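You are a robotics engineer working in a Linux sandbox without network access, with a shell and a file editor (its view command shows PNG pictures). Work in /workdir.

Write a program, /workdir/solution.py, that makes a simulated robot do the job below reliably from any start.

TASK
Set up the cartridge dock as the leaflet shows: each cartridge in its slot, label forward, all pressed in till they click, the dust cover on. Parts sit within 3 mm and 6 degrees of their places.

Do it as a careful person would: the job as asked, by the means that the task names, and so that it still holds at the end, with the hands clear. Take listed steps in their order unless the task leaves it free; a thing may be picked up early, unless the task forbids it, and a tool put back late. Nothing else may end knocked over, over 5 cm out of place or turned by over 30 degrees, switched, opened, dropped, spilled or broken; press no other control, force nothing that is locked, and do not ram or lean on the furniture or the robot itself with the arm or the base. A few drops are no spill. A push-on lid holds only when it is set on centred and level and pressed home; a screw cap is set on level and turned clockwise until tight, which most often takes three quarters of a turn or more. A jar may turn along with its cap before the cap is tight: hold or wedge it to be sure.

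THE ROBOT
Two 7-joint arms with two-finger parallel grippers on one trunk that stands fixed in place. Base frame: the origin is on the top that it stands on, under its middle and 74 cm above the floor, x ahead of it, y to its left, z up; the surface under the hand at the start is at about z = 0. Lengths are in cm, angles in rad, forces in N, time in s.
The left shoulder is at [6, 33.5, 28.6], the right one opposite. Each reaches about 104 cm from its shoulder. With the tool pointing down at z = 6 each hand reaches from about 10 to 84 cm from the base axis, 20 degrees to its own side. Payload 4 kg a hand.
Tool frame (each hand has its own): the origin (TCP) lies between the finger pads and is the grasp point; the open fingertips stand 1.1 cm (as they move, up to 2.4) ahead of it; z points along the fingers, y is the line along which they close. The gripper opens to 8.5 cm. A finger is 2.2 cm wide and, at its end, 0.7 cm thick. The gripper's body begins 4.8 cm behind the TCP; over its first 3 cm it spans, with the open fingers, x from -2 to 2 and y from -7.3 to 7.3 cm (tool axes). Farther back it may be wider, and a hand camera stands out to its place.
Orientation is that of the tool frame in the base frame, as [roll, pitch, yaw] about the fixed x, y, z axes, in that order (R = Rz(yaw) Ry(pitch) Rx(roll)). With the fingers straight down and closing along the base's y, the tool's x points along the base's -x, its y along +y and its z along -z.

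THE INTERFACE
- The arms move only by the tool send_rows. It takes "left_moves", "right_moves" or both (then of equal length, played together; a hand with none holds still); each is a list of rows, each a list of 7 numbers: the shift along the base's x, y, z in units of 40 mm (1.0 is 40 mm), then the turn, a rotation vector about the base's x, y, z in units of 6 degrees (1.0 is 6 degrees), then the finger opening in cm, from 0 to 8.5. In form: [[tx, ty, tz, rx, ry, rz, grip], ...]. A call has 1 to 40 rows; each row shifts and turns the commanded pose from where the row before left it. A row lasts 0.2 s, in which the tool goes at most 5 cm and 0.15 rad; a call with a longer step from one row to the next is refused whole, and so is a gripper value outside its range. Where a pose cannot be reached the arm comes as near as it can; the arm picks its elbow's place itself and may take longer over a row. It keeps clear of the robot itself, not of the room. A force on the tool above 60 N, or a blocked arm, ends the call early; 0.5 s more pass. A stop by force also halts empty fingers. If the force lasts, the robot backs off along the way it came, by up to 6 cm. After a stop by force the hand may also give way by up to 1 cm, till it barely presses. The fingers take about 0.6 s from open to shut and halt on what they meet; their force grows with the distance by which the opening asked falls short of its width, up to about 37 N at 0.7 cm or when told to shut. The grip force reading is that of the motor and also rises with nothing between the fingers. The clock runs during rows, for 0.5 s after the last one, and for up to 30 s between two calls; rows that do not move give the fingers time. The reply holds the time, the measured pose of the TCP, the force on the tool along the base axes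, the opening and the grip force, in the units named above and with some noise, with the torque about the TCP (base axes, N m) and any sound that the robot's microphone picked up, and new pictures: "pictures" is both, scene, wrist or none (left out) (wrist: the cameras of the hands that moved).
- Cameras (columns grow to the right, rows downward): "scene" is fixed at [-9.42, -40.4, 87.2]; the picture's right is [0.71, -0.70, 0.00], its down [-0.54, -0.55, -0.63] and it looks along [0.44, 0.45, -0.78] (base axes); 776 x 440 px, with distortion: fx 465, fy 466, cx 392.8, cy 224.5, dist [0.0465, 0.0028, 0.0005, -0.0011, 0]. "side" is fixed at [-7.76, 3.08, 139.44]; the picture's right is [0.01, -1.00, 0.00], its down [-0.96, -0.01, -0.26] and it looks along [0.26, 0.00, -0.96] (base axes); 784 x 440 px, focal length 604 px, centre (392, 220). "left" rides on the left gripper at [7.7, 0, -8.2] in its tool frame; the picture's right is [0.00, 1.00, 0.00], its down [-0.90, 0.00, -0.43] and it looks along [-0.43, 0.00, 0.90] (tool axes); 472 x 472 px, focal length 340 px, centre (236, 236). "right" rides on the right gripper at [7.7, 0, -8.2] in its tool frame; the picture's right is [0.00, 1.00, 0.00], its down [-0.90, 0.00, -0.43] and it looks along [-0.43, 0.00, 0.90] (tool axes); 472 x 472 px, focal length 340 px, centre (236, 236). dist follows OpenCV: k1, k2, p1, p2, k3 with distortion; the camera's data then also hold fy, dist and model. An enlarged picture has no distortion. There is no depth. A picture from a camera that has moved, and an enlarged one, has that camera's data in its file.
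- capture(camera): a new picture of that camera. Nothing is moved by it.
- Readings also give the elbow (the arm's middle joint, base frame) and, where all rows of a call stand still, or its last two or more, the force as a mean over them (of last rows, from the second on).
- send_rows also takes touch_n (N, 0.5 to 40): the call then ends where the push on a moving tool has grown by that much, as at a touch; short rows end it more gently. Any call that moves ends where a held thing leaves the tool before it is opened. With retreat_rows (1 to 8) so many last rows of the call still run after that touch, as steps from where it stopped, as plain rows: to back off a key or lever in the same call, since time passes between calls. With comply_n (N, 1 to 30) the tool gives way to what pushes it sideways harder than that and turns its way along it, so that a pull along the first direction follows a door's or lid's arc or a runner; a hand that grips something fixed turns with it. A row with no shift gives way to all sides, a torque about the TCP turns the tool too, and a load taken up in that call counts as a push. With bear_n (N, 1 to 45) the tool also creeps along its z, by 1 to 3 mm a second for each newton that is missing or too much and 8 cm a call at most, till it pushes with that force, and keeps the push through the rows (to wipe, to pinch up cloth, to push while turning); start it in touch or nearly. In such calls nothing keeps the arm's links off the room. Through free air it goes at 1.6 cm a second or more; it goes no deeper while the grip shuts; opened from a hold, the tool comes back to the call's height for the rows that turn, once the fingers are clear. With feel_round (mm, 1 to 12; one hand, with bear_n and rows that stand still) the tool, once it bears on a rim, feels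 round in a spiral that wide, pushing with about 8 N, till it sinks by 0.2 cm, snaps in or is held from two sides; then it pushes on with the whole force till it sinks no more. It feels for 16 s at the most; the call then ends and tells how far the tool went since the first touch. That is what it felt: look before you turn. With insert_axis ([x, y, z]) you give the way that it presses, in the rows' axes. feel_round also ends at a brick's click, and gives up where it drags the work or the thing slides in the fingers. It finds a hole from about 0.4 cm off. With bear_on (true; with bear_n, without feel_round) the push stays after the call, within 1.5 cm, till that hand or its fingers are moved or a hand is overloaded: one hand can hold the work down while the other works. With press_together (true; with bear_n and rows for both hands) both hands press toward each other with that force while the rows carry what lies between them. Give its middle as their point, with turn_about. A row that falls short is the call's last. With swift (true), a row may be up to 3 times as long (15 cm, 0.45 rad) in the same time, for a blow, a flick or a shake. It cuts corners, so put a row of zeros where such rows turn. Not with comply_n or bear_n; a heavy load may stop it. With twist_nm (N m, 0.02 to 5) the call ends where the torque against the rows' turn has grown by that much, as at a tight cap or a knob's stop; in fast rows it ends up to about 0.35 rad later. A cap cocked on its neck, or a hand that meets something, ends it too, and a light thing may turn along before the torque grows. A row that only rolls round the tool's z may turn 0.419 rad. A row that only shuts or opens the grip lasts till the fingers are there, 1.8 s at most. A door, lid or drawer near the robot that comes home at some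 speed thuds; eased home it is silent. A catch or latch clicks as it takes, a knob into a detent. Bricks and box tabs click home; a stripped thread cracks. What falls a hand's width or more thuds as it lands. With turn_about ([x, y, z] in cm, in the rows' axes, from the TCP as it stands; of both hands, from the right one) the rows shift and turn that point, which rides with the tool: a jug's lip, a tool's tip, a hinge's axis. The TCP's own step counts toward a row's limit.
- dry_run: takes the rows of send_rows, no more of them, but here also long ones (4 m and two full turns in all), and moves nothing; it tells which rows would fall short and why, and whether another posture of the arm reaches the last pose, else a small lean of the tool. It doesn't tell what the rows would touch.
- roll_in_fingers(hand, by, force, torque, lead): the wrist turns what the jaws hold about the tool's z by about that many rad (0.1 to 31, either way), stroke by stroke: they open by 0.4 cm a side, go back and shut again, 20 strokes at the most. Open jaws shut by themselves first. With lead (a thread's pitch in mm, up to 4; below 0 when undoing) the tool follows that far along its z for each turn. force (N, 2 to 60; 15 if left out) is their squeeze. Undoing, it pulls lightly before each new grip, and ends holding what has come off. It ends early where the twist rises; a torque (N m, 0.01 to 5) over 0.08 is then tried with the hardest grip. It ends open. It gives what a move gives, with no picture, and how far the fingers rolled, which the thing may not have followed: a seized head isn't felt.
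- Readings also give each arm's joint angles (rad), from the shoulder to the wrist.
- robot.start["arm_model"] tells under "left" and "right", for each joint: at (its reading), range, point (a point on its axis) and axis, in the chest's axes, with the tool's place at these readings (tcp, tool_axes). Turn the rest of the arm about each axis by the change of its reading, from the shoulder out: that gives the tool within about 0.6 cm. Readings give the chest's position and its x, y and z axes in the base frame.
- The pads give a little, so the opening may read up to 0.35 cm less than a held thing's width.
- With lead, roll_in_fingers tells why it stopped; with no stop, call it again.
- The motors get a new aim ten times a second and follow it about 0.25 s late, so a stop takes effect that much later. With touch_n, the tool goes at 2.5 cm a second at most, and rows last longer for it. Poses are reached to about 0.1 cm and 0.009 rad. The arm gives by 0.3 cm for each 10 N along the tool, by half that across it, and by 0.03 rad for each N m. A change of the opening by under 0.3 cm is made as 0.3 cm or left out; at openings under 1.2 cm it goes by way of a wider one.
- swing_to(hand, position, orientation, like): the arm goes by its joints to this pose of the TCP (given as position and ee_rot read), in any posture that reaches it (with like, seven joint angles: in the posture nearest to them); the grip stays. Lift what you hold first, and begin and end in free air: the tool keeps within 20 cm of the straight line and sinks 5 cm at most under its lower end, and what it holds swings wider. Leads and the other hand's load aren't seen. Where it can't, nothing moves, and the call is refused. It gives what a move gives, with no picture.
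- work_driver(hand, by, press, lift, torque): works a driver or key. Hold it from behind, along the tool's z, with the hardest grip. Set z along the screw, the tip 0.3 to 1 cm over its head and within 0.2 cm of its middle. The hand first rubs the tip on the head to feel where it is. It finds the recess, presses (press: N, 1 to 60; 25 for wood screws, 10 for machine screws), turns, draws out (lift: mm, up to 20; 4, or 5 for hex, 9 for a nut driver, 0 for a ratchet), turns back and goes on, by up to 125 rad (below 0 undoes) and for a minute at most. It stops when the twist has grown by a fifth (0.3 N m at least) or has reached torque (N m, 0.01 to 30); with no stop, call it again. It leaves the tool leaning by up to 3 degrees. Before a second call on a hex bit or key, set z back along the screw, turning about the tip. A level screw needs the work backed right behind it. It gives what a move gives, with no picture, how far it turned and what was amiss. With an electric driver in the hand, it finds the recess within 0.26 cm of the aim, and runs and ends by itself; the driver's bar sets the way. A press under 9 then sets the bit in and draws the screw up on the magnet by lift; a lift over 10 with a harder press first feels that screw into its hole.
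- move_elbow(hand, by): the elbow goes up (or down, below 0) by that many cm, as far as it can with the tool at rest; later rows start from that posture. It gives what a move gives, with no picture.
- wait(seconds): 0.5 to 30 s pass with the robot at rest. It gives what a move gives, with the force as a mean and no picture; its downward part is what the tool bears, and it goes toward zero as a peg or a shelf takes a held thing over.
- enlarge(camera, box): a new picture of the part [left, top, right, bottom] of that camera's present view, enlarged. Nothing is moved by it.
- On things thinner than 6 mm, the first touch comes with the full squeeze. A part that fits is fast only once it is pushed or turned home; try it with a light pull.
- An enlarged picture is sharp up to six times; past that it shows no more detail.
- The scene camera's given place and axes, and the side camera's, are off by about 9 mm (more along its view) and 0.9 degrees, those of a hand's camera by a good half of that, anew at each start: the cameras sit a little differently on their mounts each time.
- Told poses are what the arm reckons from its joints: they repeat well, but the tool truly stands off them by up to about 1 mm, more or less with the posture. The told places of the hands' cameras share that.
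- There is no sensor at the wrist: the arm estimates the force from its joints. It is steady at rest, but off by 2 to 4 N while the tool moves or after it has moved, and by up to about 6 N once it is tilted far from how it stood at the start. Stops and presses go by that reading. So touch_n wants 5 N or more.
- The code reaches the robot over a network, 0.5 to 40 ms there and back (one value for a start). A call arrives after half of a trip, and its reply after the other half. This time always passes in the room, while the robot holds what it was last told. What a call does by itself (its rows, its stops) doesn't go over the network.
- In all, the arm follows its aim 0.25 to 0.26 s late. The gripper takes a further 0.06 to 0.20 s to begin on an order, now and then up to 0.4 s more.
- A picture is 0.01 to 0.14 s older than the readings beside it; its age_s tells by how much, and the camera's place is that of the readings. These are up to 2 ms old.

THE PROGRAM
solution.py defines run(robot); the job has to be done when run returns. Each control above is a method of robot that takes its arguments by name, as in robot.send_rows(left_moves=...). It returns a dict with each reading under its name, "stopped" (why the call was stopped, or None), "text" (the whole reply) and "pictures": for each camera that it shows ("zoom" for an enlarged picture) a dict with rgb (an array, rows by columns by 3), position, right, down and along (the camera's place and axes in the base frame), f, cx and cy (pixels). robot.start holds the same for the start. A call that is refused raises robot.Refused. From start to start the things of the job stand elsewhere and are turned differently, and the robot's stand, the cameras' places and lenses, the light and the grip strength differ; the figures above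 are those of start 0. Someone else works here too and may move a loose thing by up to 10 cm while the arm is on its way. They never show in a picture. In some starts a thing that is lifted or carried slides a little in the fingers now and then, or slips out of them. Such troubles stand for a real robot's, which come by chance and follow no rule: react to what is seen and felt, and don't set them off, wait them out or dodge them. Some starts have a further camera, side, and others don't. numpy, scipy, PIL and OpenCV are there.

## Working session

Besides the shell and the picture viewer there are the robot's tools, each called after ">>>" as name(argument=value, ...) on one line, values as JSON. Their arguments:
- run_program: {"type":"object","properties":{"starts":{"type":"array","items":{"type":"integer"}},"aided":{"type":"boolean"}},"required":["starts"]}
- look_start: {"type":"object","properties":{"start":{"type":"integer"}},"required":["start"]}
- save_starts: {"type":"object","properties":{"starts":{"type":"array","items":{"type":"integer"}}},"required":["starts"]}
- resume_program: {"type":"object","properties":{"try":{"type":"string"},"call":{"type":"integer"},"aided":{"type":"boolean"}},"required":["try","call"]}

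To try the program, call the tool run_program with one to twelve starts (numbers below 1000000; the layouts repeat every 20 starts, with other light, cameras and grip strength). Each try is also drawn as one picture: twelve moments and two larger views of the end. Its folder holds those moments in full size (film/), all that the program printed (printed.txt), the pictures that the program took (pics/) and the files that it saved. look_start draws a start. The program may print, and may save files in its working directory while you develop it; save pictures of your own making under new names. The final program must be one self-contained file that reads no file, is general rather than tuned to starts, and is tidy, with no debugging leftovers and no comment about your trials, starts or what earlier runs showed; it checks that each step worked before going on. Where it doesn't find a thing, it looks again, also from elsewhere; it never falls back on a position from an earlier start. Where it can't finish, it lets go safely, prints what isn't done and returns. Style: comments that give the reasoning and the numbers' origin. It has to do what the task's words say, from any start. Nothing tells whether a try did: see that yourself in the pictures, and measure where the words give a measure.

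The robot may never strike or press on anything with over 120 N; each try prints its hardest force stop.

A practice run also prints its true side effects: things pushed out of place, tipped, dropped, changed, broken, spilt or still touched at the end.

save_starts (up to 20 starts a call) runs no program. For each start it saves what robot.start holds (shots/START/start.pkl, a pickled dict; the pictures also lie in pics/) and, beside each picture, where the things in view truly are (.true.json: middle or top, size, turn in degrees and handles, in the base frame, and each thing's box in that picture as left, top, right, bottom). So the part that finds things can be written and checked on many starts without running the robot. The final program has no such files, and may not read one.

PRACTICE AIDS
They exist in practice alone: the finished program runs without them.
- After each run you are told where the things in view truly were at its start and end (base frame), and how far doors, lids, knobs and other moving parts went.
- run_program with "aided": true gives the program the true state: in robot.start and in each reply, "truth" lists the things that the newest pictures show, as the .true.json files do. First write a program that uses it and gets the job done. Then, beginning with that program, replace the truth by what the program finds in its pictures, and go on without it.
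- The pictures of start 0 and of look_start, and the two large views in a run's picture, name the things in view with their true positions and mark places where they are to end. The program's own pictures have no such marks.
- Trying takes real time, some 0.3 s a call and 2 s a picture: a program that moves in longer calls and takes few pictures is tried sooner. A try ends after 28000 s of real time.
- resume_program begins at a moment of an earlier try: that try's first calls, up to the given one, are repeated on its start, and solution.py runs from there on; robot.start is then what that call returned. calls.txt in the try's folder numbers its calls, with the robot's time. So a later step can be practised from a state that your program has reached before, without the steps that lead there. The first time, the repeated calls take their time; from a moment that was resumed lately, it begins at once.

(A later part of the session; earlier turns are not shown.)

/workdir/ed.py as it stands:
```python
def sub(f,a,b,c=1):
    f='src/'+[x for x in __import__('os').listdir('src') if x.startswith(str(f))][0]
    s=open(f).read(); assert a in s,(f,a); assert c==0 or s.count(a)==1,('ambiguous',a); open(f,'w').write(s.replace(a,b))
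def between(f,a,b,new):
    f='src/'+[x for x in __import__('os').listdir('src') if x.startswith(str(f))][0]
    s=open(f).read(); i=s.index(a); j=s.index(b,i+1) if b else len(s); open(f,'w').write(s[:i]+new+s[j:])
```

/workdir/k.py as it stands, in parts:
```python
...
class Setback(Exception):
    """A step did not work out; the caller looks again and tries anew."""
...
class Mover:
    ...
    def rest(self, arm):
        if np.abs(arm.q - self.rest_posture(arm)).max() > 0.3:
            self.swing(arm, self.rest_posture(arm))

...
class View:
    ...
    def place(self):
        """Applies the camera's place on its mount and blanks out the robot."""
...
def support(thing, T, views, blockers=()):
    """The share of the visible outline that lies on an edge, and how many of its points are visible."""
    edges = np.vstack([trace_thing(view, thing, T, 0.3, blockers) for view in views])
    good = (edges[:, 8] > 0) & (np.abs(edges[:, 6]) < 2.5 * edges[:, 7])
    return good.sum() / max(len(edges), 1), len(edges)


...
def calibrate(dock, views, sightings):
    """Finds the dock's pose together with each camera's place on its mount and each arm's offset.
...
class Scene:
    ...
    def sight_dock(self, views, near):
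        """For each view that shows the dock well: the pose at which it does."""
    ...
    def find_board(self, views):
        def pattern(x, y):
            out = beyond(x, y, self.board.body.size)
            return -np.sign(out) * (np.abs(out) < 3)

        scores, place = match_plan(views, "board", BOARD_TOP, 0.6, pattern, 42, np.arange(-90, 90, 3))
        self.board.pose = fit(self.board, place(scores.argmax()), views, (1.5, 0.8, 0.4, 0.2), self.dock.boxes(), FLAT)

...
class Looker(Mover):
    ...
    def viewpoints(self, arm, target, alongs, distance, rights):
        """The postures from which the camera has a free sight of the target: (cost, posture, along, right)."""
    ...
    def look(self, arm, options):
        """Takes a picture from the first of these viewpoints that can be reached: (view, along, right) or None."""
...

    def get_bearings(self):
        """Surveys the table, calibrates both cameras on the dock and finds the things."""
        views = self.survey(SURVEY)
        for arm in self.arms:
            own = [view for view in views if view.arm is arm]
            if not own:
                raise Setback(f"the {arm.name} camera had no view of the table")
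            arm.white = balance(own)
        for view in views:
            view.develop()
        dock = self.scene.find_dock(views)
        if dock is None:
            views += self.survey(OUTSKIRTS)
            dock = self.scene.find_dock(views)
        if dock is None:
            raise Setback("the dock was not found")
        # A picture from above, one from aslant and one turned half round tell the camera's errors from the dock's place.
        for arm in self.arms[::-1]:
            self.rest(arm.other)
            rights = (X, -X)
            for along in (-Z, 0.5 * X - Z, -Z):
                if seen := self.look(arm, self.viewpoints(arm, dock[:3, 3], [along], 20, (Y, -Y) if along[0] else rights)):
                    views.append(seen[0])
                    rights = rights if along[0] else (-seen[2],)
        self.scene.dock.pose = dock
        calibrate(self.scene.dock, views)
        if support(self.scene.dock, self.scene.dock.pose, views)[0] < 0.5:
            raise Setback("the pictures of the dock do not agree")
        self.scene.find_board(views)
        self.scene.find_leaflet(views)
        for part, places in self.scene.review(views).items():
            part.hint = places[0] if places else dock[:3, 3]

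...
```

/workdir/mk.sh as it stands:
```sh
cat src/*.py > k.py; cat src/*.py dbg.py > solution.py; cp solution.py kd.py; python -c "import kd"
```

```bash
cd /workdir && cat cal2.py && cat ed.py && cat ex.py && cat d11.py && cat lg.sh && cat sw.py && cat dev.py
```

```text
from cal import *
import k as S, multiprocessing as mp
def one(a):
    run,noise=a
    try: w,V,dock=setup(S,run)
    except Exception as e: return run+' ERR '+str(e)
    sc=w.scene; rng=np.random.default_rng(abs(hash(run))%1000)
    for a in w.arms: a.mount=S.twist(noise*rng.normal(0,1,6)*[.35,.35,.35,.006,.006,.006])
    for v in V: v.place()
    T=sc.dock.pose=sc.find_dock(V[:8])
    if T is None: return run+' no dock'
    sg=sc.sight_dock(V,T)
    S.calibrate(sc.dock,V,sg)
    return f"{run} n{noise} sighted {''.join('x' if v in sg else '.' for v in V)} err {(sc.dock.pose[:2,3]-dock['centre'][:2]).round(2)} off {w.left.offset[:2].round(2)} mount {[np.linalg.norm(a.mount[:3,3]).round(1).item() for a in w.arms]} sup {min(S.support(sc.dock,sc.dock.pose,[v])[0] for v in V[8:]):.2f}"
if __name__=='__main__':
    runs=[f.split('/')[1] for f in sorted(glob.glob('runs/01[5-9]*/tape.pkl'))]
    with mp.Pool(2) as p:
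        R=p.map(one,[(r,int(sys.argv[1])) for r in runs],1)
    print('\n'.join(R))
def sub(f,a,b,c=1):
    f='src/'+[x for x in __import__('os').listdir('src') if x.startswith(str(f))][0]
    s=open(f).read(); assert a in s,(f,a); assert c==0 or s.count(a)==1,('ambiguous',a); open(f,'w').write(s.replace(a,b))
def between(f,a,b,new):
    f='src/'+[x for x in __import__('os').listdir('src') if x.startswith(str(f))][0]
    s=open(f).read(); i=s.index(a); j=s.index(b,i+1) if b else len(s); open(f,'w').write(s[:i]+new+s[j:])
# replays a run with its own program and stores the state at chosen steps
import sys,importlib.util,io,pickle,copy,resource
from dev import *
import rp
def module(run):
    sp=importlib.util.spec_from_file_location('old',f'runs/{run}/solution.py'); m=importlib.util.module_from_spec(sp); sp.loader.exec_module(m); return m
def rawview(v): return v.raw
def extract(run,LIM=int(__import__("os").environ.get("LIM",9999))):
    O=module(run); recs=[]; views=[]
    def state(s,kind,vs,**k):
        sc=s.scene
        recs.append(dict(kind=kind,n=s.n,views=[v.id for v in vs],poses={t.name:t.pose for t in sc.things() if t.name!='holder'},holders=[(h.body.size[:2],h.pose) for h in sc.holders],
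            seats={p.name:p.seat for p in sc.parts},truth=copy.deepcopy(s.truth),arms={a.name:dict(offset=a.offset,mount=a.mount,white=a.white,q=a.q,tool=a.tool,gap=a.gap,grip=a.grip,held=a.held and a.held.name,pinch=a.held and a.held.pinches.index(a.pinch)) for a in s.arms},**k))
    class D(O.Dbg):
        def snap(s,arm):
            v=super().snap(arm); v.id=len(views); p=s.robot.tape[s.robot.i-1][2]['pictures'][arm.name]
            views.append(dict(p,hand=arm.name,n=s.n,q={a.name:a.q for a in s.arms},T={a.name:a.tool for a in s.arms},gap={a.name:a.gap for a in s.arms})); return v
        def measure_grip(s,arm,view,**k):
            state(s,'grip',[view],part=arm.held.name,hand=arm.name,at_dock=sys._getframe(1).f_code.co_name!='take'); return super().measure_grip(arm,view,**k)
        def call(s,c,**k):
            if s.n>LIM: raise rp.Stop()
            return super().call(c,**k)
        def confirm(s,part,view):
            state(s,'confirm',[view]+list(part.views),part=part.name); return super().confirm(part,view)
    D.out=io.StringIO(); w=D(rp.Replay(run)); sc=w.scene
    fd=sc.follow_dock; rv=sc.review
    def follow(vs,*a): state(w,'dock',vs); return fd(vs,*a)
    def review(vs,target=None): state(w,'review',vs,target=target); return rv(vs,target)
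    sc.follow_dock=follow; sc.review=review
    import contextlib
    try:
        with contextlib.redirect_stdout(D.out): w.work(); w.finish()
    except rp.Stop: pass
    pickle.dump(dict(start=w.robot.start,recs=recs,views=views),open(f'runs/{run}/states.pkl','wb'))
    print(run,len(recs),w.robot.i,len(w.robot.tape),'MB',resource.getrusage(0).ru_maxrss//1024)
class Bot:
    class Refused(Exception): pass
    def __init__(s,st): s.start=st
_c={}
def states(run):
    if run not in _c: _c.clear(); _c[run]=pickle.load(open(f'runs/{run}/states.pkl','rb'))
    return _c[run]
def restore(S,run,r,ids=None):
    d=states(run); w=S.Worker(Bot(d['start'])); sc=w.scene; P={p.name:p for p in sc.parts}
    for t in [sc.dock,sc.board,sc.leaflet,*sc.parts]: t.pose=r['poses'].get(t.name)
    for p in sc.parts: p.seat=r['seats'][p.name]
    for size,T in r['holders']: h=S.make_holder(size); h.pose=T; sc.holders.append(h)
    for a in w.arms:
        x=r['arms'][a.name]; a.correct(x['offset']); a.mount,a.white=x['mount'],x['white']
    V=[]
    for i in r['views'] if ids is None else ids:
        v=d['views'][i]
        for a in w.arms: a.q,a.tool,a.gap=v['q'][a.name],v['T'][a.name],v['gap'][a.name]
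        V.append(S.View(dict(v,rgb=cv2.imdecode(v['rgb'],1)),w.left if v['hand']=='left' else w.right))
    for a in w.arms:
        x=r['arms'][a.name]; a.q,a.tool,a.gap,a.grip=x['q'],x['tool'],x['gap'],x['grip']
        if x['held']: a.held=P[x['held']]; a.held.arm=a; a.pinch=a.held.pinches[x['pinch']]
    return w,V,P
def tkey(n): return {'knob':'selector knob','dock':'cartridge dock'}.get(n,n.replace(' cartridge',' design cartridge'))
if __name__=='__main__':
    for run in sys.argv[1:]: extract(run)
from ex import *
import k as S
run='017_start52'; ims=[]; ms=[]
for r in states(run)['recs']:
    if r['kind']=='confirm' and r['n'] in (67,85,430,449,469):
        w,V,P=restore(S,run,r,r['views'][:1]); v=V[0]; p=P['blue cartridge']
        print(r['n'],p.pose[:3,3],r['truth']['blue design cartridge']['centre'],S.evidence(p,p.pose[None],[v],w.scene.blockers(p,p.pose)))
        ims.append(draw(S,v,[(p,p.pose)],sc=1)); ms.append(v.tone('blue'))
        px=v.project(S.apply(p.pose,p.body.spots[(p.body.normals@p.pose[2,:3])>0.1])); print(np.median(v.sample(v.image,px),0),np.median(v.sample(v.tone('saturation'),px)),np.median(v.sample(v.tone('hue'),px)))
sheet(ims+ms,len(ims),.65)
grep -v "confirm ->\|  gap \|FEEL\|REFUSED\|posture differs\|SETBACK in \(take\|insert\|hand_over\)\|  recover$" runs/$1/log.txt | sed 's/stopped in row//; s/send_rows //; s/it sank and bears again, or is held from two sides; the comm[a-z ]*/sank/; s/the force on the tool changed by as much as was asked[a-z; ]*/touch/; s/ cartridge//g' | cut -c1-${2:-200}
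import sys,rp
from dev import *
import k as S
run=sys.argv[1]; R=rp.Replay(run); arms={n:S.Arm(n,R.start) for n in('left','right')}
a,b=int(sys.argv[2]),int(sys.argv[3]); prev=None
for i,(n,k,o) in enumerate(R.tape[:b],1):
    if isinstance(o,str):
        if i>=a: print(i,n,'refused')
        continue
    if 'left_position' not in o: continue
    if i>=a:
        h=k.get('hand') or ('left' if 'left_moves' in k else 'right')
        print(i,n,h,o['time_s'],round(o['time_s']-prev['time_s'],1),o[h+'_position'],o[h+'_finger_gap'],o.get('stopped'),[l for l in o['text'].splitlines() if l.startswith('heard')])
        if n=='swing_to':
            q0,q1=np.array(prev[h+'_joint angles']),np.array(k['like']); print('   q',q0,'->',q1,'got',o[h+'_joint angles']); T=arms[h].chain.forward(np.linspace(q0,q1,7))[0]; print('   ',T[:,:3,3].round(0).tolist(),S.tilt_of(T).round(0))
    prev=o
import pickle,json,glob,cv2,numpy as np
from scipy.spatial.transform import Rotation as Rot
np.set_printoptions(precision=3,suppress=True,linewidth=170)
def load(s): return pickle.load(open(f'shots/{s}/start.pkl','rb'))
def truth(s):
    T={}
    for f in glob.glob(f'shots/{s}/pics/*.true.json'):
        for t in json.load(open(f))['things']: T[t['name'].replace(' design cartridge','')]=t
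    return T
def ray(p,uv):
    K=np.array([[p['f'],0,p['cx']],[0,p.get('fy',p['f']),p['cy']],[0,0,1]])
    x=cv2.undistortPoints(np.array([[uv]],float),K,np.array(p.get('dist',np.zeros(5)),float))[0,0]
    return x[0]*p['right']+x[1]*p['down']+p['along']
def hit(p,uv,val,ax=2):
    d=ray(p,uv); return p['position']+d*(val-p['position'][ax])/d[ax]
def fk(m,q):
    R=np.eye(3); t=np.zeros(3); P=[]
    for a,pt,q0,qi in zip(m['axis'],m['point'],m['at'],q):
        pt=np.array(pt); P.append(R@pt+t)
        r=Rot.from_rotvec(np.array(a)/np.linalg.norm(a)*(qi-q0)).as_matrix()
        t=R@(pt-r@pt)+t; R=R@r
    P.append(R@np.array(m['tcp'])+t)
    return np.array(P)+[0,0,28.59],R@np.array(m['tool_axes']).T
def data(s):
    d=pickle.load(open(sorted(glob.glob(f'runs/*_start{s}/data.pkl'))[0],'rb'))
    for v in d['views']: v['rgb']=cv2.imdecode(v['rgb'],1)
    return d
def sheet(ims,nc,sc=1,out='tmp/m.png',rgb=True):
    ims=[np.dstack([i]*3) if i.ndim==2 else i for i in ims]
    ims=[np.clip(i*255,0,255).astype('u1') if i.dtype!=np.uint8 else i for i in ims]
    h,w=ims[0].shape[:2]; h=int(h*sc); w=int(w*sc)
    ims=[cv2.resize(i,(w,h),interpolation=cv2.INTER_CUBIC if sc>1 else cv2.INTER_AREA) for i in ims]
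    while len(ims)%nc: ims.append(ims[0]*0)
    m=np.vstack([np.hstack(ims[j:j+nc]) for j in range(0,len(ims),nc)])
    cv2.imwrite(out,m[:,:,::-1] if rgb else m)
def views(s,S,d=None):
    d=d or data(s); arms={n:S.Arm(n,d['start']) for n in('left','right')}; arms['left'].other,arms['right'].other=arms['right'],arms['left']
    V={}
    for a in arms.values(): a.white=np.array([228.,203,193])
    for v in d['views']:
        for n,a in arms.items(): a.q,a.tool,a.gap=v['q'][n],v['T'][n],v['gap'][n]
        V[v['name']]=S.View(v,arms[v['hand']]); V[v['name']].name=v['name']
    return V,arms,d['truth']
def draw(S,v,things,im=None,sc=2):
    im=cv2.resize(np.ascontiguousarray(v.rgb),None,fx=sc,fy=sc,interpolation=cv2.INTER_CUBIC) if im is None else im
    for t,T in things:
        if T is None: continue
        for s in list(t.solids)+list(t.marks):
            P=S.apply(T,s.vertices)
            if v.depth(P).min()<1.5: continue
            h=cv2.convexHull((((v.project(P)+.5)*sc-.5)*8).astype('i4'))
            cv2.polylines(im,[h],True,(0,255,255) if s is t.body else (255,255,0),1,cv2.LINE_AA,3)
    return im
def crop(S,v,things,c,half=6,n=300):
    u=v.project(np.array(c)[None])[0]; r=half*v.f/v.depth(np.array(c)); sc=n/2/r
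    im=draw(S,v,things,sc=sc); return cv2.getRectSubPix(im,(n,n),tuple(map(float,(u+.5)*sc)))
```

```bash
cd /workdir && cat src/50_views.py
```

```text
# ----------------------------------------------------------------------------- pictures
# Hue of each plastic once white is balanced, how far it may stray, and the saturations between which it
# begins to count. Blue has to beat the board (up to 0.38) and orange the wooden table (up to 0.48).
COLOURS = {"purple": (267, 22, 0.15, 0.28), "yellow": (49, 14, 0.42, 0.60), "green": (128, 40, 0.10, 0.22),
           "red": (-2, 13, 0.30, 0.48), "blue": (226, 17, 0.37, 0.50), "orange": (17, 16, 0.34, 0.56),
           "pink": (-24, 17, 0.18, 0.32)}


def ramp(value, zero, one):
    return np.clip((value - zero) / (one - zero), 0, 1)


def hidden(eye, points, boxes):
    """Which points lie behind one of the boxes, seen from the eye."""
    covered = np.zeros((points - eye).shape[:-1], bool)
    for T, size in boxes:
        start, way = (eye - T[:3, 3]) @ T[:3, :3], (points - eye) @ T[:3, :3] + 1e-9
        middle, half = -start / way, np.asarray(size) / 2 / np.abs(way)
        near, far = middle - half, middle + half
        enter = np.maximum(np.maximum(near[..., 0], near[..., 1]), near[..., 2])
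        leave = np.minimum(np.minimum(far[..., 0], far[..., 1]), far[..., 2])
        covered |= (enter < leave) & (enter < 0.993) & (leave > 0)
    return covered


class View:
    """One picture from a hand camera, with all that is needed to measure in it."""

    def __init__(self, picture, arm):
        self.arm, self.tool, self.rgb = arm, arm.tool, picture["rgb"]
        axes = np.column_stack([picture["right"], picture["down"], picture["along"]])
        self.told = pose(Rot.from_matrix(axes).as_matrix(), picture["position"])
        self.f, self.middle = picture["f"], np.array([picture["cx"], picture["cy"]]) - 0.5
        links, hand = (balls[0] for balls in arm.balls())
        self.fingers = np.split(hand[:2 * FINGER_BALLS], 2)
        self.robot = np.vstack([links, arm.foot, arm.other.body(), MAST])
        self.develop()

    def develop(self):
        """Applies the camera's white balance and its place."""
        self.image = cv2.GaussianBlur(self.rgb.astype(np.float32), (0, 0), 0.8) / self.arm.white.astype(np.float32)
        self.place()

    def place(self):
        """Applies the camera's place on its mount and blanks out the robot."""
        self.camera = shift(self.arm.offset) @ self.told @ self.arm.mount
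        self.eye = self.camera[:3, 3]
        self.clear = np.zeros(self.rgb.shape[:2], np.uint8)
        self.clear[2:-20, 2:-2] = 1         # the palm shows in the lowest rows
        for balls in [*self.robot[:, None], *(part for finger in self.fingers for part in np.split(finger, [29]))]:
            balls = balls[self.depth(balls[:, :3]) > balls[:, 3]]
            if len(balls):
                rim = balls[:, None, :3] + (balls[:, None, 3:] + 0.08) * (circle(12) @ self.camera[:3, :2].T)
                self.paint(self.clear, rim.reshape(-1, 3), 0)

    def paint(self, mask, points, value):
        cv2.fillConvexPoly(mask, cv2.convexHull(self.project(points).round().astype(np.int32)), value)

    def depth(self, points):
        return (points - self.eye) @ self.camera[:3, 2]

    def project(self, points):
        local = (points - self.eye) @ self.camera[:3, :3]
        return (local[..., :2] / np.maximum(local[..., 2:], 0.5) * self.f + self.middle).astype(np.float32)

    def rays(self, pixels):
        return np.concatenate([(pixels - self.middle) / self.f, np.ones(pixels.shape[:-1] + (1,))], axis=-1)

    @staticmethod
    def sample(image, pixels):
        values = cv2.remap(image, pixels.reshape(-1, pixels.shape[-2], 2), None, cv2.INTER_LINEAR)
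        return values.reshape(pixels.shape[:-1] + image.shape[2:])

    def sees(self, points):
        return self.sample(self.clear, self.project(points)) > 0

    @functools.lru_cache(maxsize=80)        # a map takes up nearly a megabyte
    def tone(self, name):
        """A map, from 0 to 1, of how much each pixel looks like this material."""
        return self.classify(name).astype(np.float32)

    def classify(self, name):
        if name in ("value", "least", "hue"):
            r, g, b = cv2.split(self.image)
            # The warm light overexposes red first. In orange, pink and wood, red stands about 2.4 times as far
            # over the least channel as the third one does; where that would outshine white, it is yellow.
            least, step = np.minimum(g, b), np.abs(g - b)
            restored = least + step * np.where(least + 2.4 * step < 1.18, 2.4, 1.25)
            r = np.where(r * self.arm.white[0] > 248, np.maximum(r, restored), r)
            if name == "hue":
                return np.degrees(np.arctan2(0.866 * (g - b), r - (g + b) / 2))
            return np.maximum(r, np.maximum(g, b)) if name == "value" else np.minimum(r, least)
        if name == "saturation":    # the 0.03 keeps the grain of black things from passing for colour
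            return (self.tone("value") - self.tone("least")) / (self.tone("value") + 0.03)
        if name == "shade":         # brightness against the surroundings, over 5 cm at the table's distance
            size, value = int(5 * self.f / max(self.eye[2] - 2, 12)) | 1, self.tone("value")
            around = cv2.morphologyEx(value, cv2.MORPH_CLOSE, np.ones((size, size)))
            return value / np.maximum(around, 0.7 * np.percentile(value[::8, ::8], 65))
        saturation = self.tone("saturation")
        if name in COLOURS or name == "board":
            hue, spread, low, high = COLOURS.get(name, (216, 25, 0.08, 0.22))
            off = (self.tone("hue") - hue + 180) % 360 - 180
            if name == "blue":      # gloss pales it to the board's saturation, but the board's hue ends at 222
                saturation = saturation + 0.15 * ramp(off, -5, -1)
            match = ramp(np.abs(off), spread, spread * 0.6) * ramp(saturation, low, high)
            return match if name == "board" else np.maximum(match, self.tone("dim"))
        if name == "dim":           # a side face takes on the colour of what is near it, so it counts neither way
            return 0.5 * ramp(self.tone("shade"), 0.8, 0.65) * ramp(saturation, 0.15, 0.3)
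        grey = ramp(saturation, 0.30, 0.16)
        if name == "black":
            # A shadow is as dark as glossy black plastic, but it keeps its colour. Where two colours meet,
            # they mix to a thin grey line, which the opening removes.
            black = np.maximum(ramp(self.tone("shade"), 0.85, 0.62) * grey,
                               ramp(self.tone("shade"), 0.52, 0.34) * ramp(saturation, 0.55, 0.4))
            return cv2.morphologyEx(black, cv2.MORPH_OPEN, np.ones((3, 3)))
        if name == "glass":         # the cover pulls whatever lies behind it towards a middle grey
            return cv2.GaussianBlur(1.5 - 3.5 * saturation - 3 * np.maximum(self.tone("least") - 0.5, 0), (0, 0), 1.0)
        if name == "pit":           # a small hole that is darker still than the black plastic round it
            value = cv2.GaussianBlur(self.tone("value"), (0, 0), 1.0)
            size = int(1.1 * self.f / max(self.eye[2] - 2, 12)) | 1
            return ramp(value / (cv2.morphologyEx(value, cv2.MORPH_CLOSE, np.ones((size, size))) + 1e-3), 0.9, 0.65)
        if name == "hole":
            return ramp(self.tone("shade"), 0.9, 0.6)
        if name == "metal":         # the stick's plug; what is black may be a socket that hides it
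            return np.maximum(self.tone("pale"), 0.5 * self.tone("black"))
        if name == "pale":
            return np.maximum(grey * ramp(self.tone("value"), 0.25, 0.42), self.tone("dim"))
        return grey * ramp(self.tone("least"), 0.40, 0.62)      # white


def balance(views):
    """The colour of white in these views. The white deck may be overexposed; the blue board never is."""
    pixels = np.vstack([view.rgb[::4, ::4][view.clear[::4, ::4] > 0] for view in views]).astype(float)
    order = np.argsort((pixels[:, 2] + 1) / (pixels[:, 0] + 1))
    board = np.median(pixels[order[int(0.86 * len(order)):int(0.97 * len(order))]], axis=0)
    return board / [0.478, 0.596, 0.75]     # the board's colour, measured against the deck
```

```bash
cd /workdir && cat > tmp/e1.py <<'EOF'
from ed import *
between(70,"        # A picture from above, one from aslant","        self.scene.find_board(views)",'''        self.calibrate_on(dock, views)
''')
sub(70,'''    def get_bearings(self):''','''    def calibrate_on(self, dock, views):
        """Adds close pictures of the dock to the views, and calibrates both cameras on them."""
        close = []
        # One from above, one from aslant and one turned half round tell a camera's errors from the dock's place.
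        for arm in self.arms[::-1]:
            self.rest(arm.other)
            rights = (X, -X)
            for along in (-Z, 0.5 * X - Z, -Z):
                if seen := self.look(arm, self.viewpoints(arm, dock[:3, 3], [along], 20, (Y, -Y) if along[0] else rights)):
                    close.append(seen[0])
                    rights = rights if along[0] else (-seen[2],)
        views += close
        sightings = self.scene.sight_dock(views, dock)
        if any(sum(view.arm is arm and view in sightings for view in close) < 2 for arm in self.arms):
            raise Setback("the dock did not show well from close by")
        self.scene.dock.pose = dock
        calibrate(self.scene.dock, views, sightings)
        if any(support(self.scene.dock, self.scene.dock.pose, [view])[0] < 0.55 for view in close):
            raise Setback("the pictures of the dock do not agree")

    def get_bearings(self):''')
EOF
PYTHONPATH=. python tmp/e1.py && sh mk.sh && grep -c "slipped out" runs/01[0-8]*/log.txt | tr '\n' ' '; echo; grep -h -B3 "Setback: .*slipped out" runs/01[0-8]*/log.txt | cut -c1-220 | head -80
```

```text
runs/012_start20/log.txt:0 runs/012_start21/log.txt:0 runs/013_start20/log.txt:0 runs/013_start21/log.txt:0 runs/014_start20/log.txt:0 runs/014_start21/log.txt:0 runs/014_start22/log.txt:6 runs/014_start23/log.txt:2 runs/014_start24/log.txt:4 runs/014_start25/log.txt:0 runs/014_start29/log.txt:0 runs/014_start30/log.txt:4 runs/015_start21/log.txt:2 runs/015_start22/log.txt:2 runs/015_start23/log.txt:9 runs/015_start25/log.txt:0 runs/015_start26/log.txt:0 runs/015_start27/log.txt:0 runs/015_start29/log.txt:2 runs/015_start30/log.txt:2 runs/016_start28/log.txt:0 runs/016_start31/log.txt:2 runs/016_start32/log.txt:0 runs/016_start33/log.txt:0 runs/016_start34/log.txt:0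 runs/016_start35/log.txt:2 runs/016_start36/log.txt:0 runs/016_start37/log.txt:1 runs/016_start38/log.txt:0 runs/016_start39/log.txt:0 runs/017_start22/log.txt:7 runs/017_start40/log.txt:0 runs/017_start41/log.txt:0 runs/017_start43/log.txt:0 runs/017_start44/log.txt:3 runs/017_start45/log.txt:3 runs/017_start46/log.txt:1 runs/017_start47/log.txt:0 runs/017_start50/log.txt:0 runs/017_start52/log.txt:0 
 219  410.2 c  84     gap 4.2 force [-0.3  0.3  1. ]
 221  413.4 c  84  hand_over left
 222  417.4 c  85    SETBACK in hand_over the green cartridge slipped out of the left hand none
Setback: the green cartridge slipped out of the left hand.
--
 312  591.9 c  93     gap 5.6 force [-0.5 -2.1 -1.3]
 314  595.1 c  94  hand_over right
 314  595.1 c  94    SETBACK in hand_over the red cartridge slipped out of the right hand none
Setback: the red cartridge slipped out of the right hand.
--
 577 1118.7 c 125     gap 2.73 force [-1.5 -0.5  2.1]
 579 1121.9 c 125  insert left
 579 1121.9 c 125    SETBACK in insert the knob slipped out of the left hand none
Setback: the knob slipped out of the left hand.
--
 175  303.3 c  28       gap 1.63 force [-2.6 -0.8  0.9]
 178  310.2 c  28  insert right
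 178  310.2 c  28    SETBACK in insert the yellow cartridge slipped out of the right hand none
Setback: the yellow cartridge slipped out of the right hand.
--
 178  328.2 c  84    confirm -> true [30.2, 24.4, 1.7] t90 err [0.01, 0.08, 0.02] t-0.3 y0.6
 181  331.7 c  84    confirm -> true [30.2, 24.4, 1.7] t90 err [0.01, 0.07, -0.0] t0.1 y0.5
 184  336.9 c  84     gap 4.2 force [ 1.4  0.5 -0.2]
Setback: the green cartridge slipped out of the right hand.
--
 396  751.6 c 106       gap 1.64 force [ 1.9 -0.1  1.3]
 399  757.4 c 106  insert left
 401  764.5 c 107    SETBACK in insert the orange cartridge slipped out of the left hand none
Setback: the orange cartridge slipped out of the left hand.
--
 664 1328.9 c 135    confirm -> true [41.0, 20.5, 4.3] t0 err [0.01, -0.01, -0.09] t1.0 y-0.3
 667 1332.8 c 135    confirm -> true [41.0, 20.5, 4.3] t0 err [0.02, -0.01, -0.1] t0.9 y-0.2
 670 1337.7 c 135     gap 1.4 force [0.9 0.2 1.7]
Setback: the dust cover slipped out of the left hand.
--
 154  280.8 c  26     gap 5.59 force [ 1.2 -0.2  3.4]
 156  283.6 c  27  hand_over left
 157  285.4 c  27    SETBACK in hand_over the yellow cartridge slipped out of the left hand none
Setback: the yellow cartridge slipped out of the left hand.
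--
 188  334.8 c  29     gap 4.24 force [-1.7 -0.8  1. ]
 190  337.6 c  30  hand_over right
 190  337.6 c  30    SETBACK in hand_over the yellow cartridge slipped out of the right hand none
Setback: the yellow cartridge slipped out of the right hand.
--
 474  865.8 c  58    confirm -> true [22.0, 3.0, 3.2] t0 err [-0.06, -0.01, -0.0] t0.0 y0.6
 477  869.2 c  58    confirm -> true [22.0, 3.0, 3.2] t0 err [-0.06, -0.02, 0.0] t0.0 y0.3
 480  873.2 c  58     gap 0.87 force [ 2.5 -0.2  1.6]
Setback: the link stick slipped out of the left hand.
--
 584 1041.1 c  69    confirm -> true [44.0, 34.6, 4.3] t0 err [-0.07, -0.03, 0.0] t0.0 y0.1
 587 1044.6 c  69    confirm -> true [44.0, 34.6, 4.3] t0 err [-0.07, -0.03, 0.0] t0.0 y0.1
 590 1048.5 c  70     gap 1.4 force [ 0.6 -2.4  0.9]
Setback: the dust cover slipped out of the left hand.
--
 312  558.2 c  47       gap 4.2 force [1.  1.  0.6]
 315  563.7 c  47  insert left
 315  563.7 c  47    SETBACK in insert the red cartridge slipped out of the left hand none
Setback: the red cartridge slipped out of the left hand.
--
 103  184.8 c  26     gap 4.22 force [0.8 1.3 1.6]
 105  187.7 c  26  hand_over right
 105  187.7 c  26    SETBACK in hand_over the purple cartridge slipped out of the right hand none
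Setback: the purple cartridge slipped out of the right hand.
--
 216  357.8 c  37    confirm -> true [30.8, -20.9, 1.7] t90 err [-0.05, 0.08, 0.0] t0.0 y-0.0
 219  361.2 c  37    confirm -> true [30.8, -20.9, 1.7] t90 err [-0.05, 0.06, 0.0] t0.0 y-0.1
 222  365.2 c  37     gap 4.22 force [-0.6  0.6  0. ]
Setback: the yellow cartridge slipped out of the left hand.
--
 277  449.7 c  48     gap 4.22 force [-2.6  1.6  0.3]
 279  452.5 c  48  hand_over left
 279  452.5 c  49    SETBACK in hand_over the yellow cartridge slipped out of the left hand none
Setback: the yellow cartridge slipped out of the left hand.
--
 314  507.0 c  53     gap 4.22 force [-1.8  0.2  0.4]
 316  509.8 c  54  hand_over left
 316  509.8 c  54    SETBACK in hand_over the yellow cartridge slipped out of the left hand none
Setback: the yellow cartridge slipped out of the left hand.
--
```

```bash
cd /workdir && export OMP_NUM_THREADS=1 OPENBLAS_NUM_THREADS=1; (timeout 560 python cal2.py 1 > tmp/cal1.txt 2>&1; cat tmp/cal1.txt | cut -c1-150)
```

```text
015_start21 n1 sighted ..xx.xxxxxxxxx err [-0.04 -0.02] off [ 0.05 -0.03] mount [0.2, 0.8] sup 0.86
015_start22 n1 sighted ..xx...xxxxxxx err [0.02 0.  ] off [0.01 0.07] mount [1.4, 1.3] sup 0.85
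015_start23 n1 sighted ..xx...xxxxxxx err [0.   0.01] off [-0.   -0.04] mount [0.5, 0.3] sup 0.86
015_start25 n1 sighted .xxx...xxxxxxx err [-0.05 -0.06] off [ 0.   -0.08] mount [0.3, 1.3] sup 0.86
015_start26 n1 sighted ..xx...xxxxxxx err [-0.08 -0.01] off [ 0.06 -0.05] mount [0.2, 0.6] sup 0.86
015_start27 n1 sighted ..xx...xxxxxxx err [ 0.02 -0.  ] off [-0.07 -0.05] mount [0.9, 0.5] sup 0.86
015_start29 n1 sighted ..xx...xxxxxxx err [-0.03 -0.08] off [-0.05 -0.04] mount [0.1, 0.4] sup 0.75
015_start30 n1 sighted ..xx...xxxxxxx err [-0.09  0.04] off [-0.1  -0.05] mount [0.3, 0.9] sup 0.85
016_start28 n1 sighted ..xx...xxxxxxx err [-0.03  0.02] off [ 0.03 -0.  ] mount [0.5, 0.5] sup 0.86
016_start31 n1 sighted ..xx...xxxxxxx err [-0.05  0.05] off [0.   0.07] mount [1.0, 0.2] sup 0.85
016_start32 n1 sighted ..xx...xxxxxxx err [0.03 0.03] off [0.07 0.  ] mount [0.9, 0.8] sup 0.87
016_start33 n1 sighted ..xx...xxxxxxx err [0.01 0.08] off [ 0.13 -0.06] mount [2.2, 1.2] sup 0.77
016_start34 n1 sighted ..xx...xxxxxxx err [ 0.02 -0.01] off [0.03 0.1 ] mount [1.1, 0.7] sup 0.85
016_start35 n1 sighted ..xx...xxxxxxx err [0.05 0.02] off [0.01 0.06] mount [0.7, 0.9] sup 0.85
016_start36 n1 sighted ..xxxxxxxxxxxx err [-0.04  0.  ] off [ 0.04 -0.05] mount [0.3, 0.8] sup 0.86
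016_start37 n1 sighted ..xx...xxxxxxx err [ 0.01 -0.01] off [0.09 0.04] mount [0.9, 1.1] sup 0.75
016_start38 n1 sighted ..xx...xxxxxxx err [-0.08  0.03] off [-0.01 -0.07] mount [0.8, 0.8] sup 0.86
016_start39 n1 sighted .xxx...xxxxxxx err [-0.02 -0.06] off [0.04 0.02] mount [0.6, 0.7] sup 0.85
017_start22 n1 sighted ..xx...xxxxxxx err [ 0.01 -0.01] off [0.   0.07] mount [1.4, 1.3] sup 0.86
017_start40 n1 sighted ..xx...xxxxxxx err [0.02 0.  ] off [0.04 0.04] mount [0.2, 0.8] sup 0.85
017_start41 n1 sighted ..xx...xxxxxxx err [-0.03 -0.  ] off [ 0.03 -0.02] mount [1.1, 0.7] sup 0.75
017_start43 n1 sighted ..xx...xxxxxxx err [0.   0.03] off [-0.03 -0.06] mount [1.5, 0.3] sup 0.85
017_start44 n1 sighted ...x.xxxxxxxxx err [ 0.02 -0.1 ] off [0.09 0.06] mount [0.3, 1.4] sup 0.85
017_start45 n1 sighted ..xx...xxxxxxx err [0.   0.01] off [ 0.   -0.09] mount [1.0, 0.7] sup 0.86
017_start46 n1 sighted ..xx...xxxxxxx err [-0.05  0.04] off [-0.09 -0.03] mount [1.4, 1.4] sup 0.86
017_start47 n1 sighted ..xx...xxxxxxx err [ 0.11 -0.07] off [-0.01  0.06] mount [0.1, 0.6] sup 0.86
017_start50 n1 sighted ..xx...xxxxxxx err [0.04 0.04] off [0.   0.09] mount [1.6, 0.8] sup 0.86
017_start52 n1 sighted ..xx...xxxxxxx err [-0.02  0.05] off [-0.01 -0.05] mount [0.7, 0.4] sup 0.85
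019_start41 n1 sighted ..xx...xxxxxxx err [-0.04 -0.01] off [ 0.03 -0.02] mount [1.1, 0.7] sup 0.74
019_start61 n1 sighted ..xx...xxxxxxx err [-0.02  0.02] off [0.08 0.01] mount [0.5, 0.4] sup 0.86
019_start62 n1 sighted .xxx...xxxxxxx err [-0.03  0.03] off [-0.04 -0.08] mount [1.3, 0.7] sup 0.85
019_start63 n1 sighted ..xx...xxxxxxx err [ 0.04 -0.  ] off [0.01 0.05] mount [0.3, 1.4] sup 0.86
019_start64 n1 sighted ...xxxxxxxxxxx err [-0.01  0.03] off [0.05 0.01] mount [0.7, 0.7] sup 0.86
019_start65 n1 sighted ..xx...xxxxxxx err [-0.07  0.08] off [ 0.02 -0.05] mount [0.7, 0.9] sup 0.85
019_start66 n1 sighted ..xx...xxxxxxx err [-0.05 -0.03] off [ 0.08 -0.08] mount [0.4, 0.4] sup 0.85
019_start67 n1 sighted ..xx...xxxxxxx err [-0.02 -0.03] off [ 0.06 -0.02] mount [0.7, 1.1] sup 0.87
019_start68 n1 sighted ..xx...xxxxxxx err [ 0.03 -0.  ] off [-0.04  0.03] mount [0.6, 0.8] sup 0.86
019_start69 n1 sighted ..xx...xxxxxxx err [ 0.   -0.02] off [0.   0.01] mount [0.5, 0.2] sup 0.86
```

```bash
cd /workdir && export OMP_NUM_THREADS=1 OPENBLAS_NUM_THREADS=1; for r in 69 61 68 67 65 66; do echo "== $r"; sh lg.sh 019_start$r 170 | grep -n "CHAOS drop\|Setback" | awk -F: '{print $0}' | head -24 | cut -c1-150; done
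```

```text
== 69
9:Setback: there is no place to set the purple down.
12:Setback: there is no place to set the purple down.
15:Setback: there is no place to set the purple down.
18:Setback: there is no place to set the purple down.
21:Setback: there is no place to set the purple down.
24:Setback: there is no place to set the purple down.
27:Setback: there is no place to set the purple down.
30:Setback: there is no place to set the purple down.
33:Setback: there is no place to set the purple down.
36:Setback: there is no place to set the purple down.
39:Setback: there is no place to set the purple down.
42:Setback: there is no place to set the purple down.
45:Setback: there is no place to set the purple down.
51:  90  157.6 c  23    CHAOS drop purple [20.8 -5.8 22.3]
== 61
8:  77  142.2 c  18    CHAOS drop purple [ 24.4 -11.1  11.7]
9:Setback: the purple slipped out of the left hand.
14:Setback: the purple slipped out of the left hand.
45: 301  504.1 c  39    CHAOS drop green [36.7  3.7 15.5]
46:Setback: the green slipped out of the right hand.
64: 408  689.8 c  50    CHAOS drop red [ 35.6 -17.   15.3]
66:Setback: the red slipped out of the right hand.
84: 503  837.2 c  59    CHAOS drop blue [26.3 -5.6 11. ]
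86:Setback: the blue slipped out of the right hand.
104: 602  996.0 c  68    CHAOS drop orange [22.4 15.2 10.8]
107:Setback: the orange slipped out of the left hand.
125: 703 1156.8 c  75    CHAOS drop link stick [29.4 -1.1 14.3]
127:Setback: the link stick slipped out of the left hand.
130:Setback: there is no room for the fingers round the link stick.
133:Setback: there is no room for the fingers round the link stick.
136:Setback: there is no room for the fingers round the link stick.
139:Setback: there is no room for the fingers round the link stick.
142:Setback: there is no room for the fingers round the link stick.
145:Setback: there is no room for the fingers round the link stick.
148:Setback: there is no room for the fingers round the link stick.
151:Setback: there is no room for the fingers round the link stick.
154:Setback: there is no room for the fingers round the link stick.
157:Setback: there is no room for the fingers round the link stick.
160:Setback: there is no room for the fingers round the link stick.
== 68
43: 246  430.9 c  29    CHAOS drop red [33.8 10.7 14.4]
44:Setback: the red slipped out of the left hand.
47:Setback: the red was not found.
66: 438  740.1 c  44    CHAOS drop blue [31.5 -0.2 14.7]
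67:Setback: the blue slipped out of the right hand.
85: 533  888.7 c  53    CHAOS drop orange [17.8 -5.5 10.9]
86:Setback: the orange slipped out of the left hand.
104: 634 1050.9 c  59    CHAOS drop link stick [32.2 -2.7 14.5]
105:Setback: the link stick slipped out of the left hand.
108:Setback: there is no room for the fingers round the link stick.
111:Setback: there is no room for the fingers round the link stick.
114:Setback: there is no room for the fingers round the link stick.
117:Setback: there is no room for the fingers round the link stick.
120:Setback: there is no room for the fingers round the link stick.
123:Setback: there is no room for the fingers round the link stick.
126:Setback: there is no room for the fingers round the link stick.
129:Setback: there is no room for the fingers round the link stick.
132:Setback: there is no room for the fingers round the link stick.
135:Setback: there is no room for the fingers round the link stick.
138:Setback: there is no room for the fingers round the link stick.
141:Setback: there is no room for the fingers round the link stick.
== 67
21: 138  231.2 c  19    CHAOS drop yellow [ 34.5 -17.    9.8]
23:Setback: the yellow slipped out of the right hand.
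41: 239  394.4 c  27    CHAOS drop green [33.6  8.2 13.6]
43:Setback: the green slipped out of the right hand.
87: 481  799.8 c  45    CHAOS drop orange [33.6  5.3 14.5]
88:Setback: the orange slipped out of the right hand.
114: 634 1050.2 c  62    CHAOS drop knob [30.7 -5.2 12.7]
115:Setback: the knob slipped out of the left hand.
118:Setback: there is no room for the fingers round the knob.
121:Setback: there is no room for the fingers round the knob.
124:Setback: there is no room for the fingers round the knob.
127:Setback: there is no room for the fingers round the knob.
130:Setback: there is no room for the fingers round the knob.
133:Setback: there is no room for the fingers round the knob.
136:Setback: there is no room for the fingers round the knob.
139:Setback: there is no room for the fingers round the knob.
142:Setback: there is no room for the fingers round the knob.
145:Setback: there is no room for the fingers round the knob.
148:Setback: there is no room for the fingers round the knob.
151:Setback: there is no room for the fingers round the knob.
== 65
12:  94  163.7 c  20    CHAOS drop purple [ 38.4 -12.8  15.6]
14:Setback: the purple slipped out of the left hand.
32:Setback: the yellow slipped out of the right hand.
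37: 256  413.4 c  36    CHAOS drop yellow [ 37.1 -15.5  15.2]
39:Setback: the yellow slipped out of the right hand.
57: 364  593.6 c  43    CHAOS drop green [ 37.9 -12.7  16. ]
59:Setback: the green slipped out of the right hand.
81: 485  788.8 c  53    CHAOS drop red [36.  1. 16.]
82:Setback: the red slipped out of the left hand.
100: 588  946.5 c  62    CHAOS drop blue [ 38.  -15.8  16. ]
102:Setback: the blue slipped out of the left hand.
151: 834 1337.6 c  86    CHAOS drop dust cover [38.6 21.  21. ]
152:Setback: the dust cover slipped out of the left hand.
158:Setback: the dust cover was not found.
163:Setback: there is no room for the fingers round the dust cover.
168:Setback: the dust cover was not found.
173:Setback: the dust cover was not found.
178:Setback: there is no room for the fingers round the dust cover.
182:Setback: there is no room for the fingers round the dust cover.
186:Setback: there is no room for the fingers round the dust cover.
190:Setback: there is no room for the fingers round the dust cover.
194:Setback: there is no room for the fingers round the dust cover.
198:Setback: there is no room for the fingers round the dust cover.
202:Setback: there is no room for the fingers round the dust cover.
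== 66
12:Setback: the purple slipped out of the left hand.
21:Setback: the purple slipped out of the left hand.
26:Setback: the left hand met something 0.5 cm before its goal.
35: 235  377.0 c  30    CHAOS drop purple [36.3  3.9 14.7]
36:Setback: the purple slipped out of the left hand.
58: 354  571.1 c  40    CHAOS drop yellow [38.5  6.1 14.4]
59:Setback: the yellow slipped out of the left hand.
64:Setback: the yellow slipped out of the right hand.
67:Setback: there is no room for the fingers round the yellow.
102:Setback: the red did not go home.
113: 629 1024.8 c  63    CHAOS drop blue [30.1  4.2 10.7]
114:Setback: the blue slipped out of the right hand.
127:Setback: the blue did not go home.
133:Setback: the blue did not go home.
145:Setback: the blue did not go home.
156: 813 1361.1 c  78    CHAOS drop orange [ 25.6 -22.9  10.2]
157:Setback: the orange slipped out of the left hand.
170:Setback: the orange did not go home.
176:Setback: the orange did not go home.
201:1021 1732.3 c  94    CHAOS drop knob [ 21.5 -10.5  11.1]
202:Setback: the knob slipped out of the left hand.
207:1057 1803.2 c 111    CHAOS drop knob [27.3 -5.6 11.9]
208:Setback: the knob slipped out of the right hand.
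213:Setback: the knob is not where it was.
```

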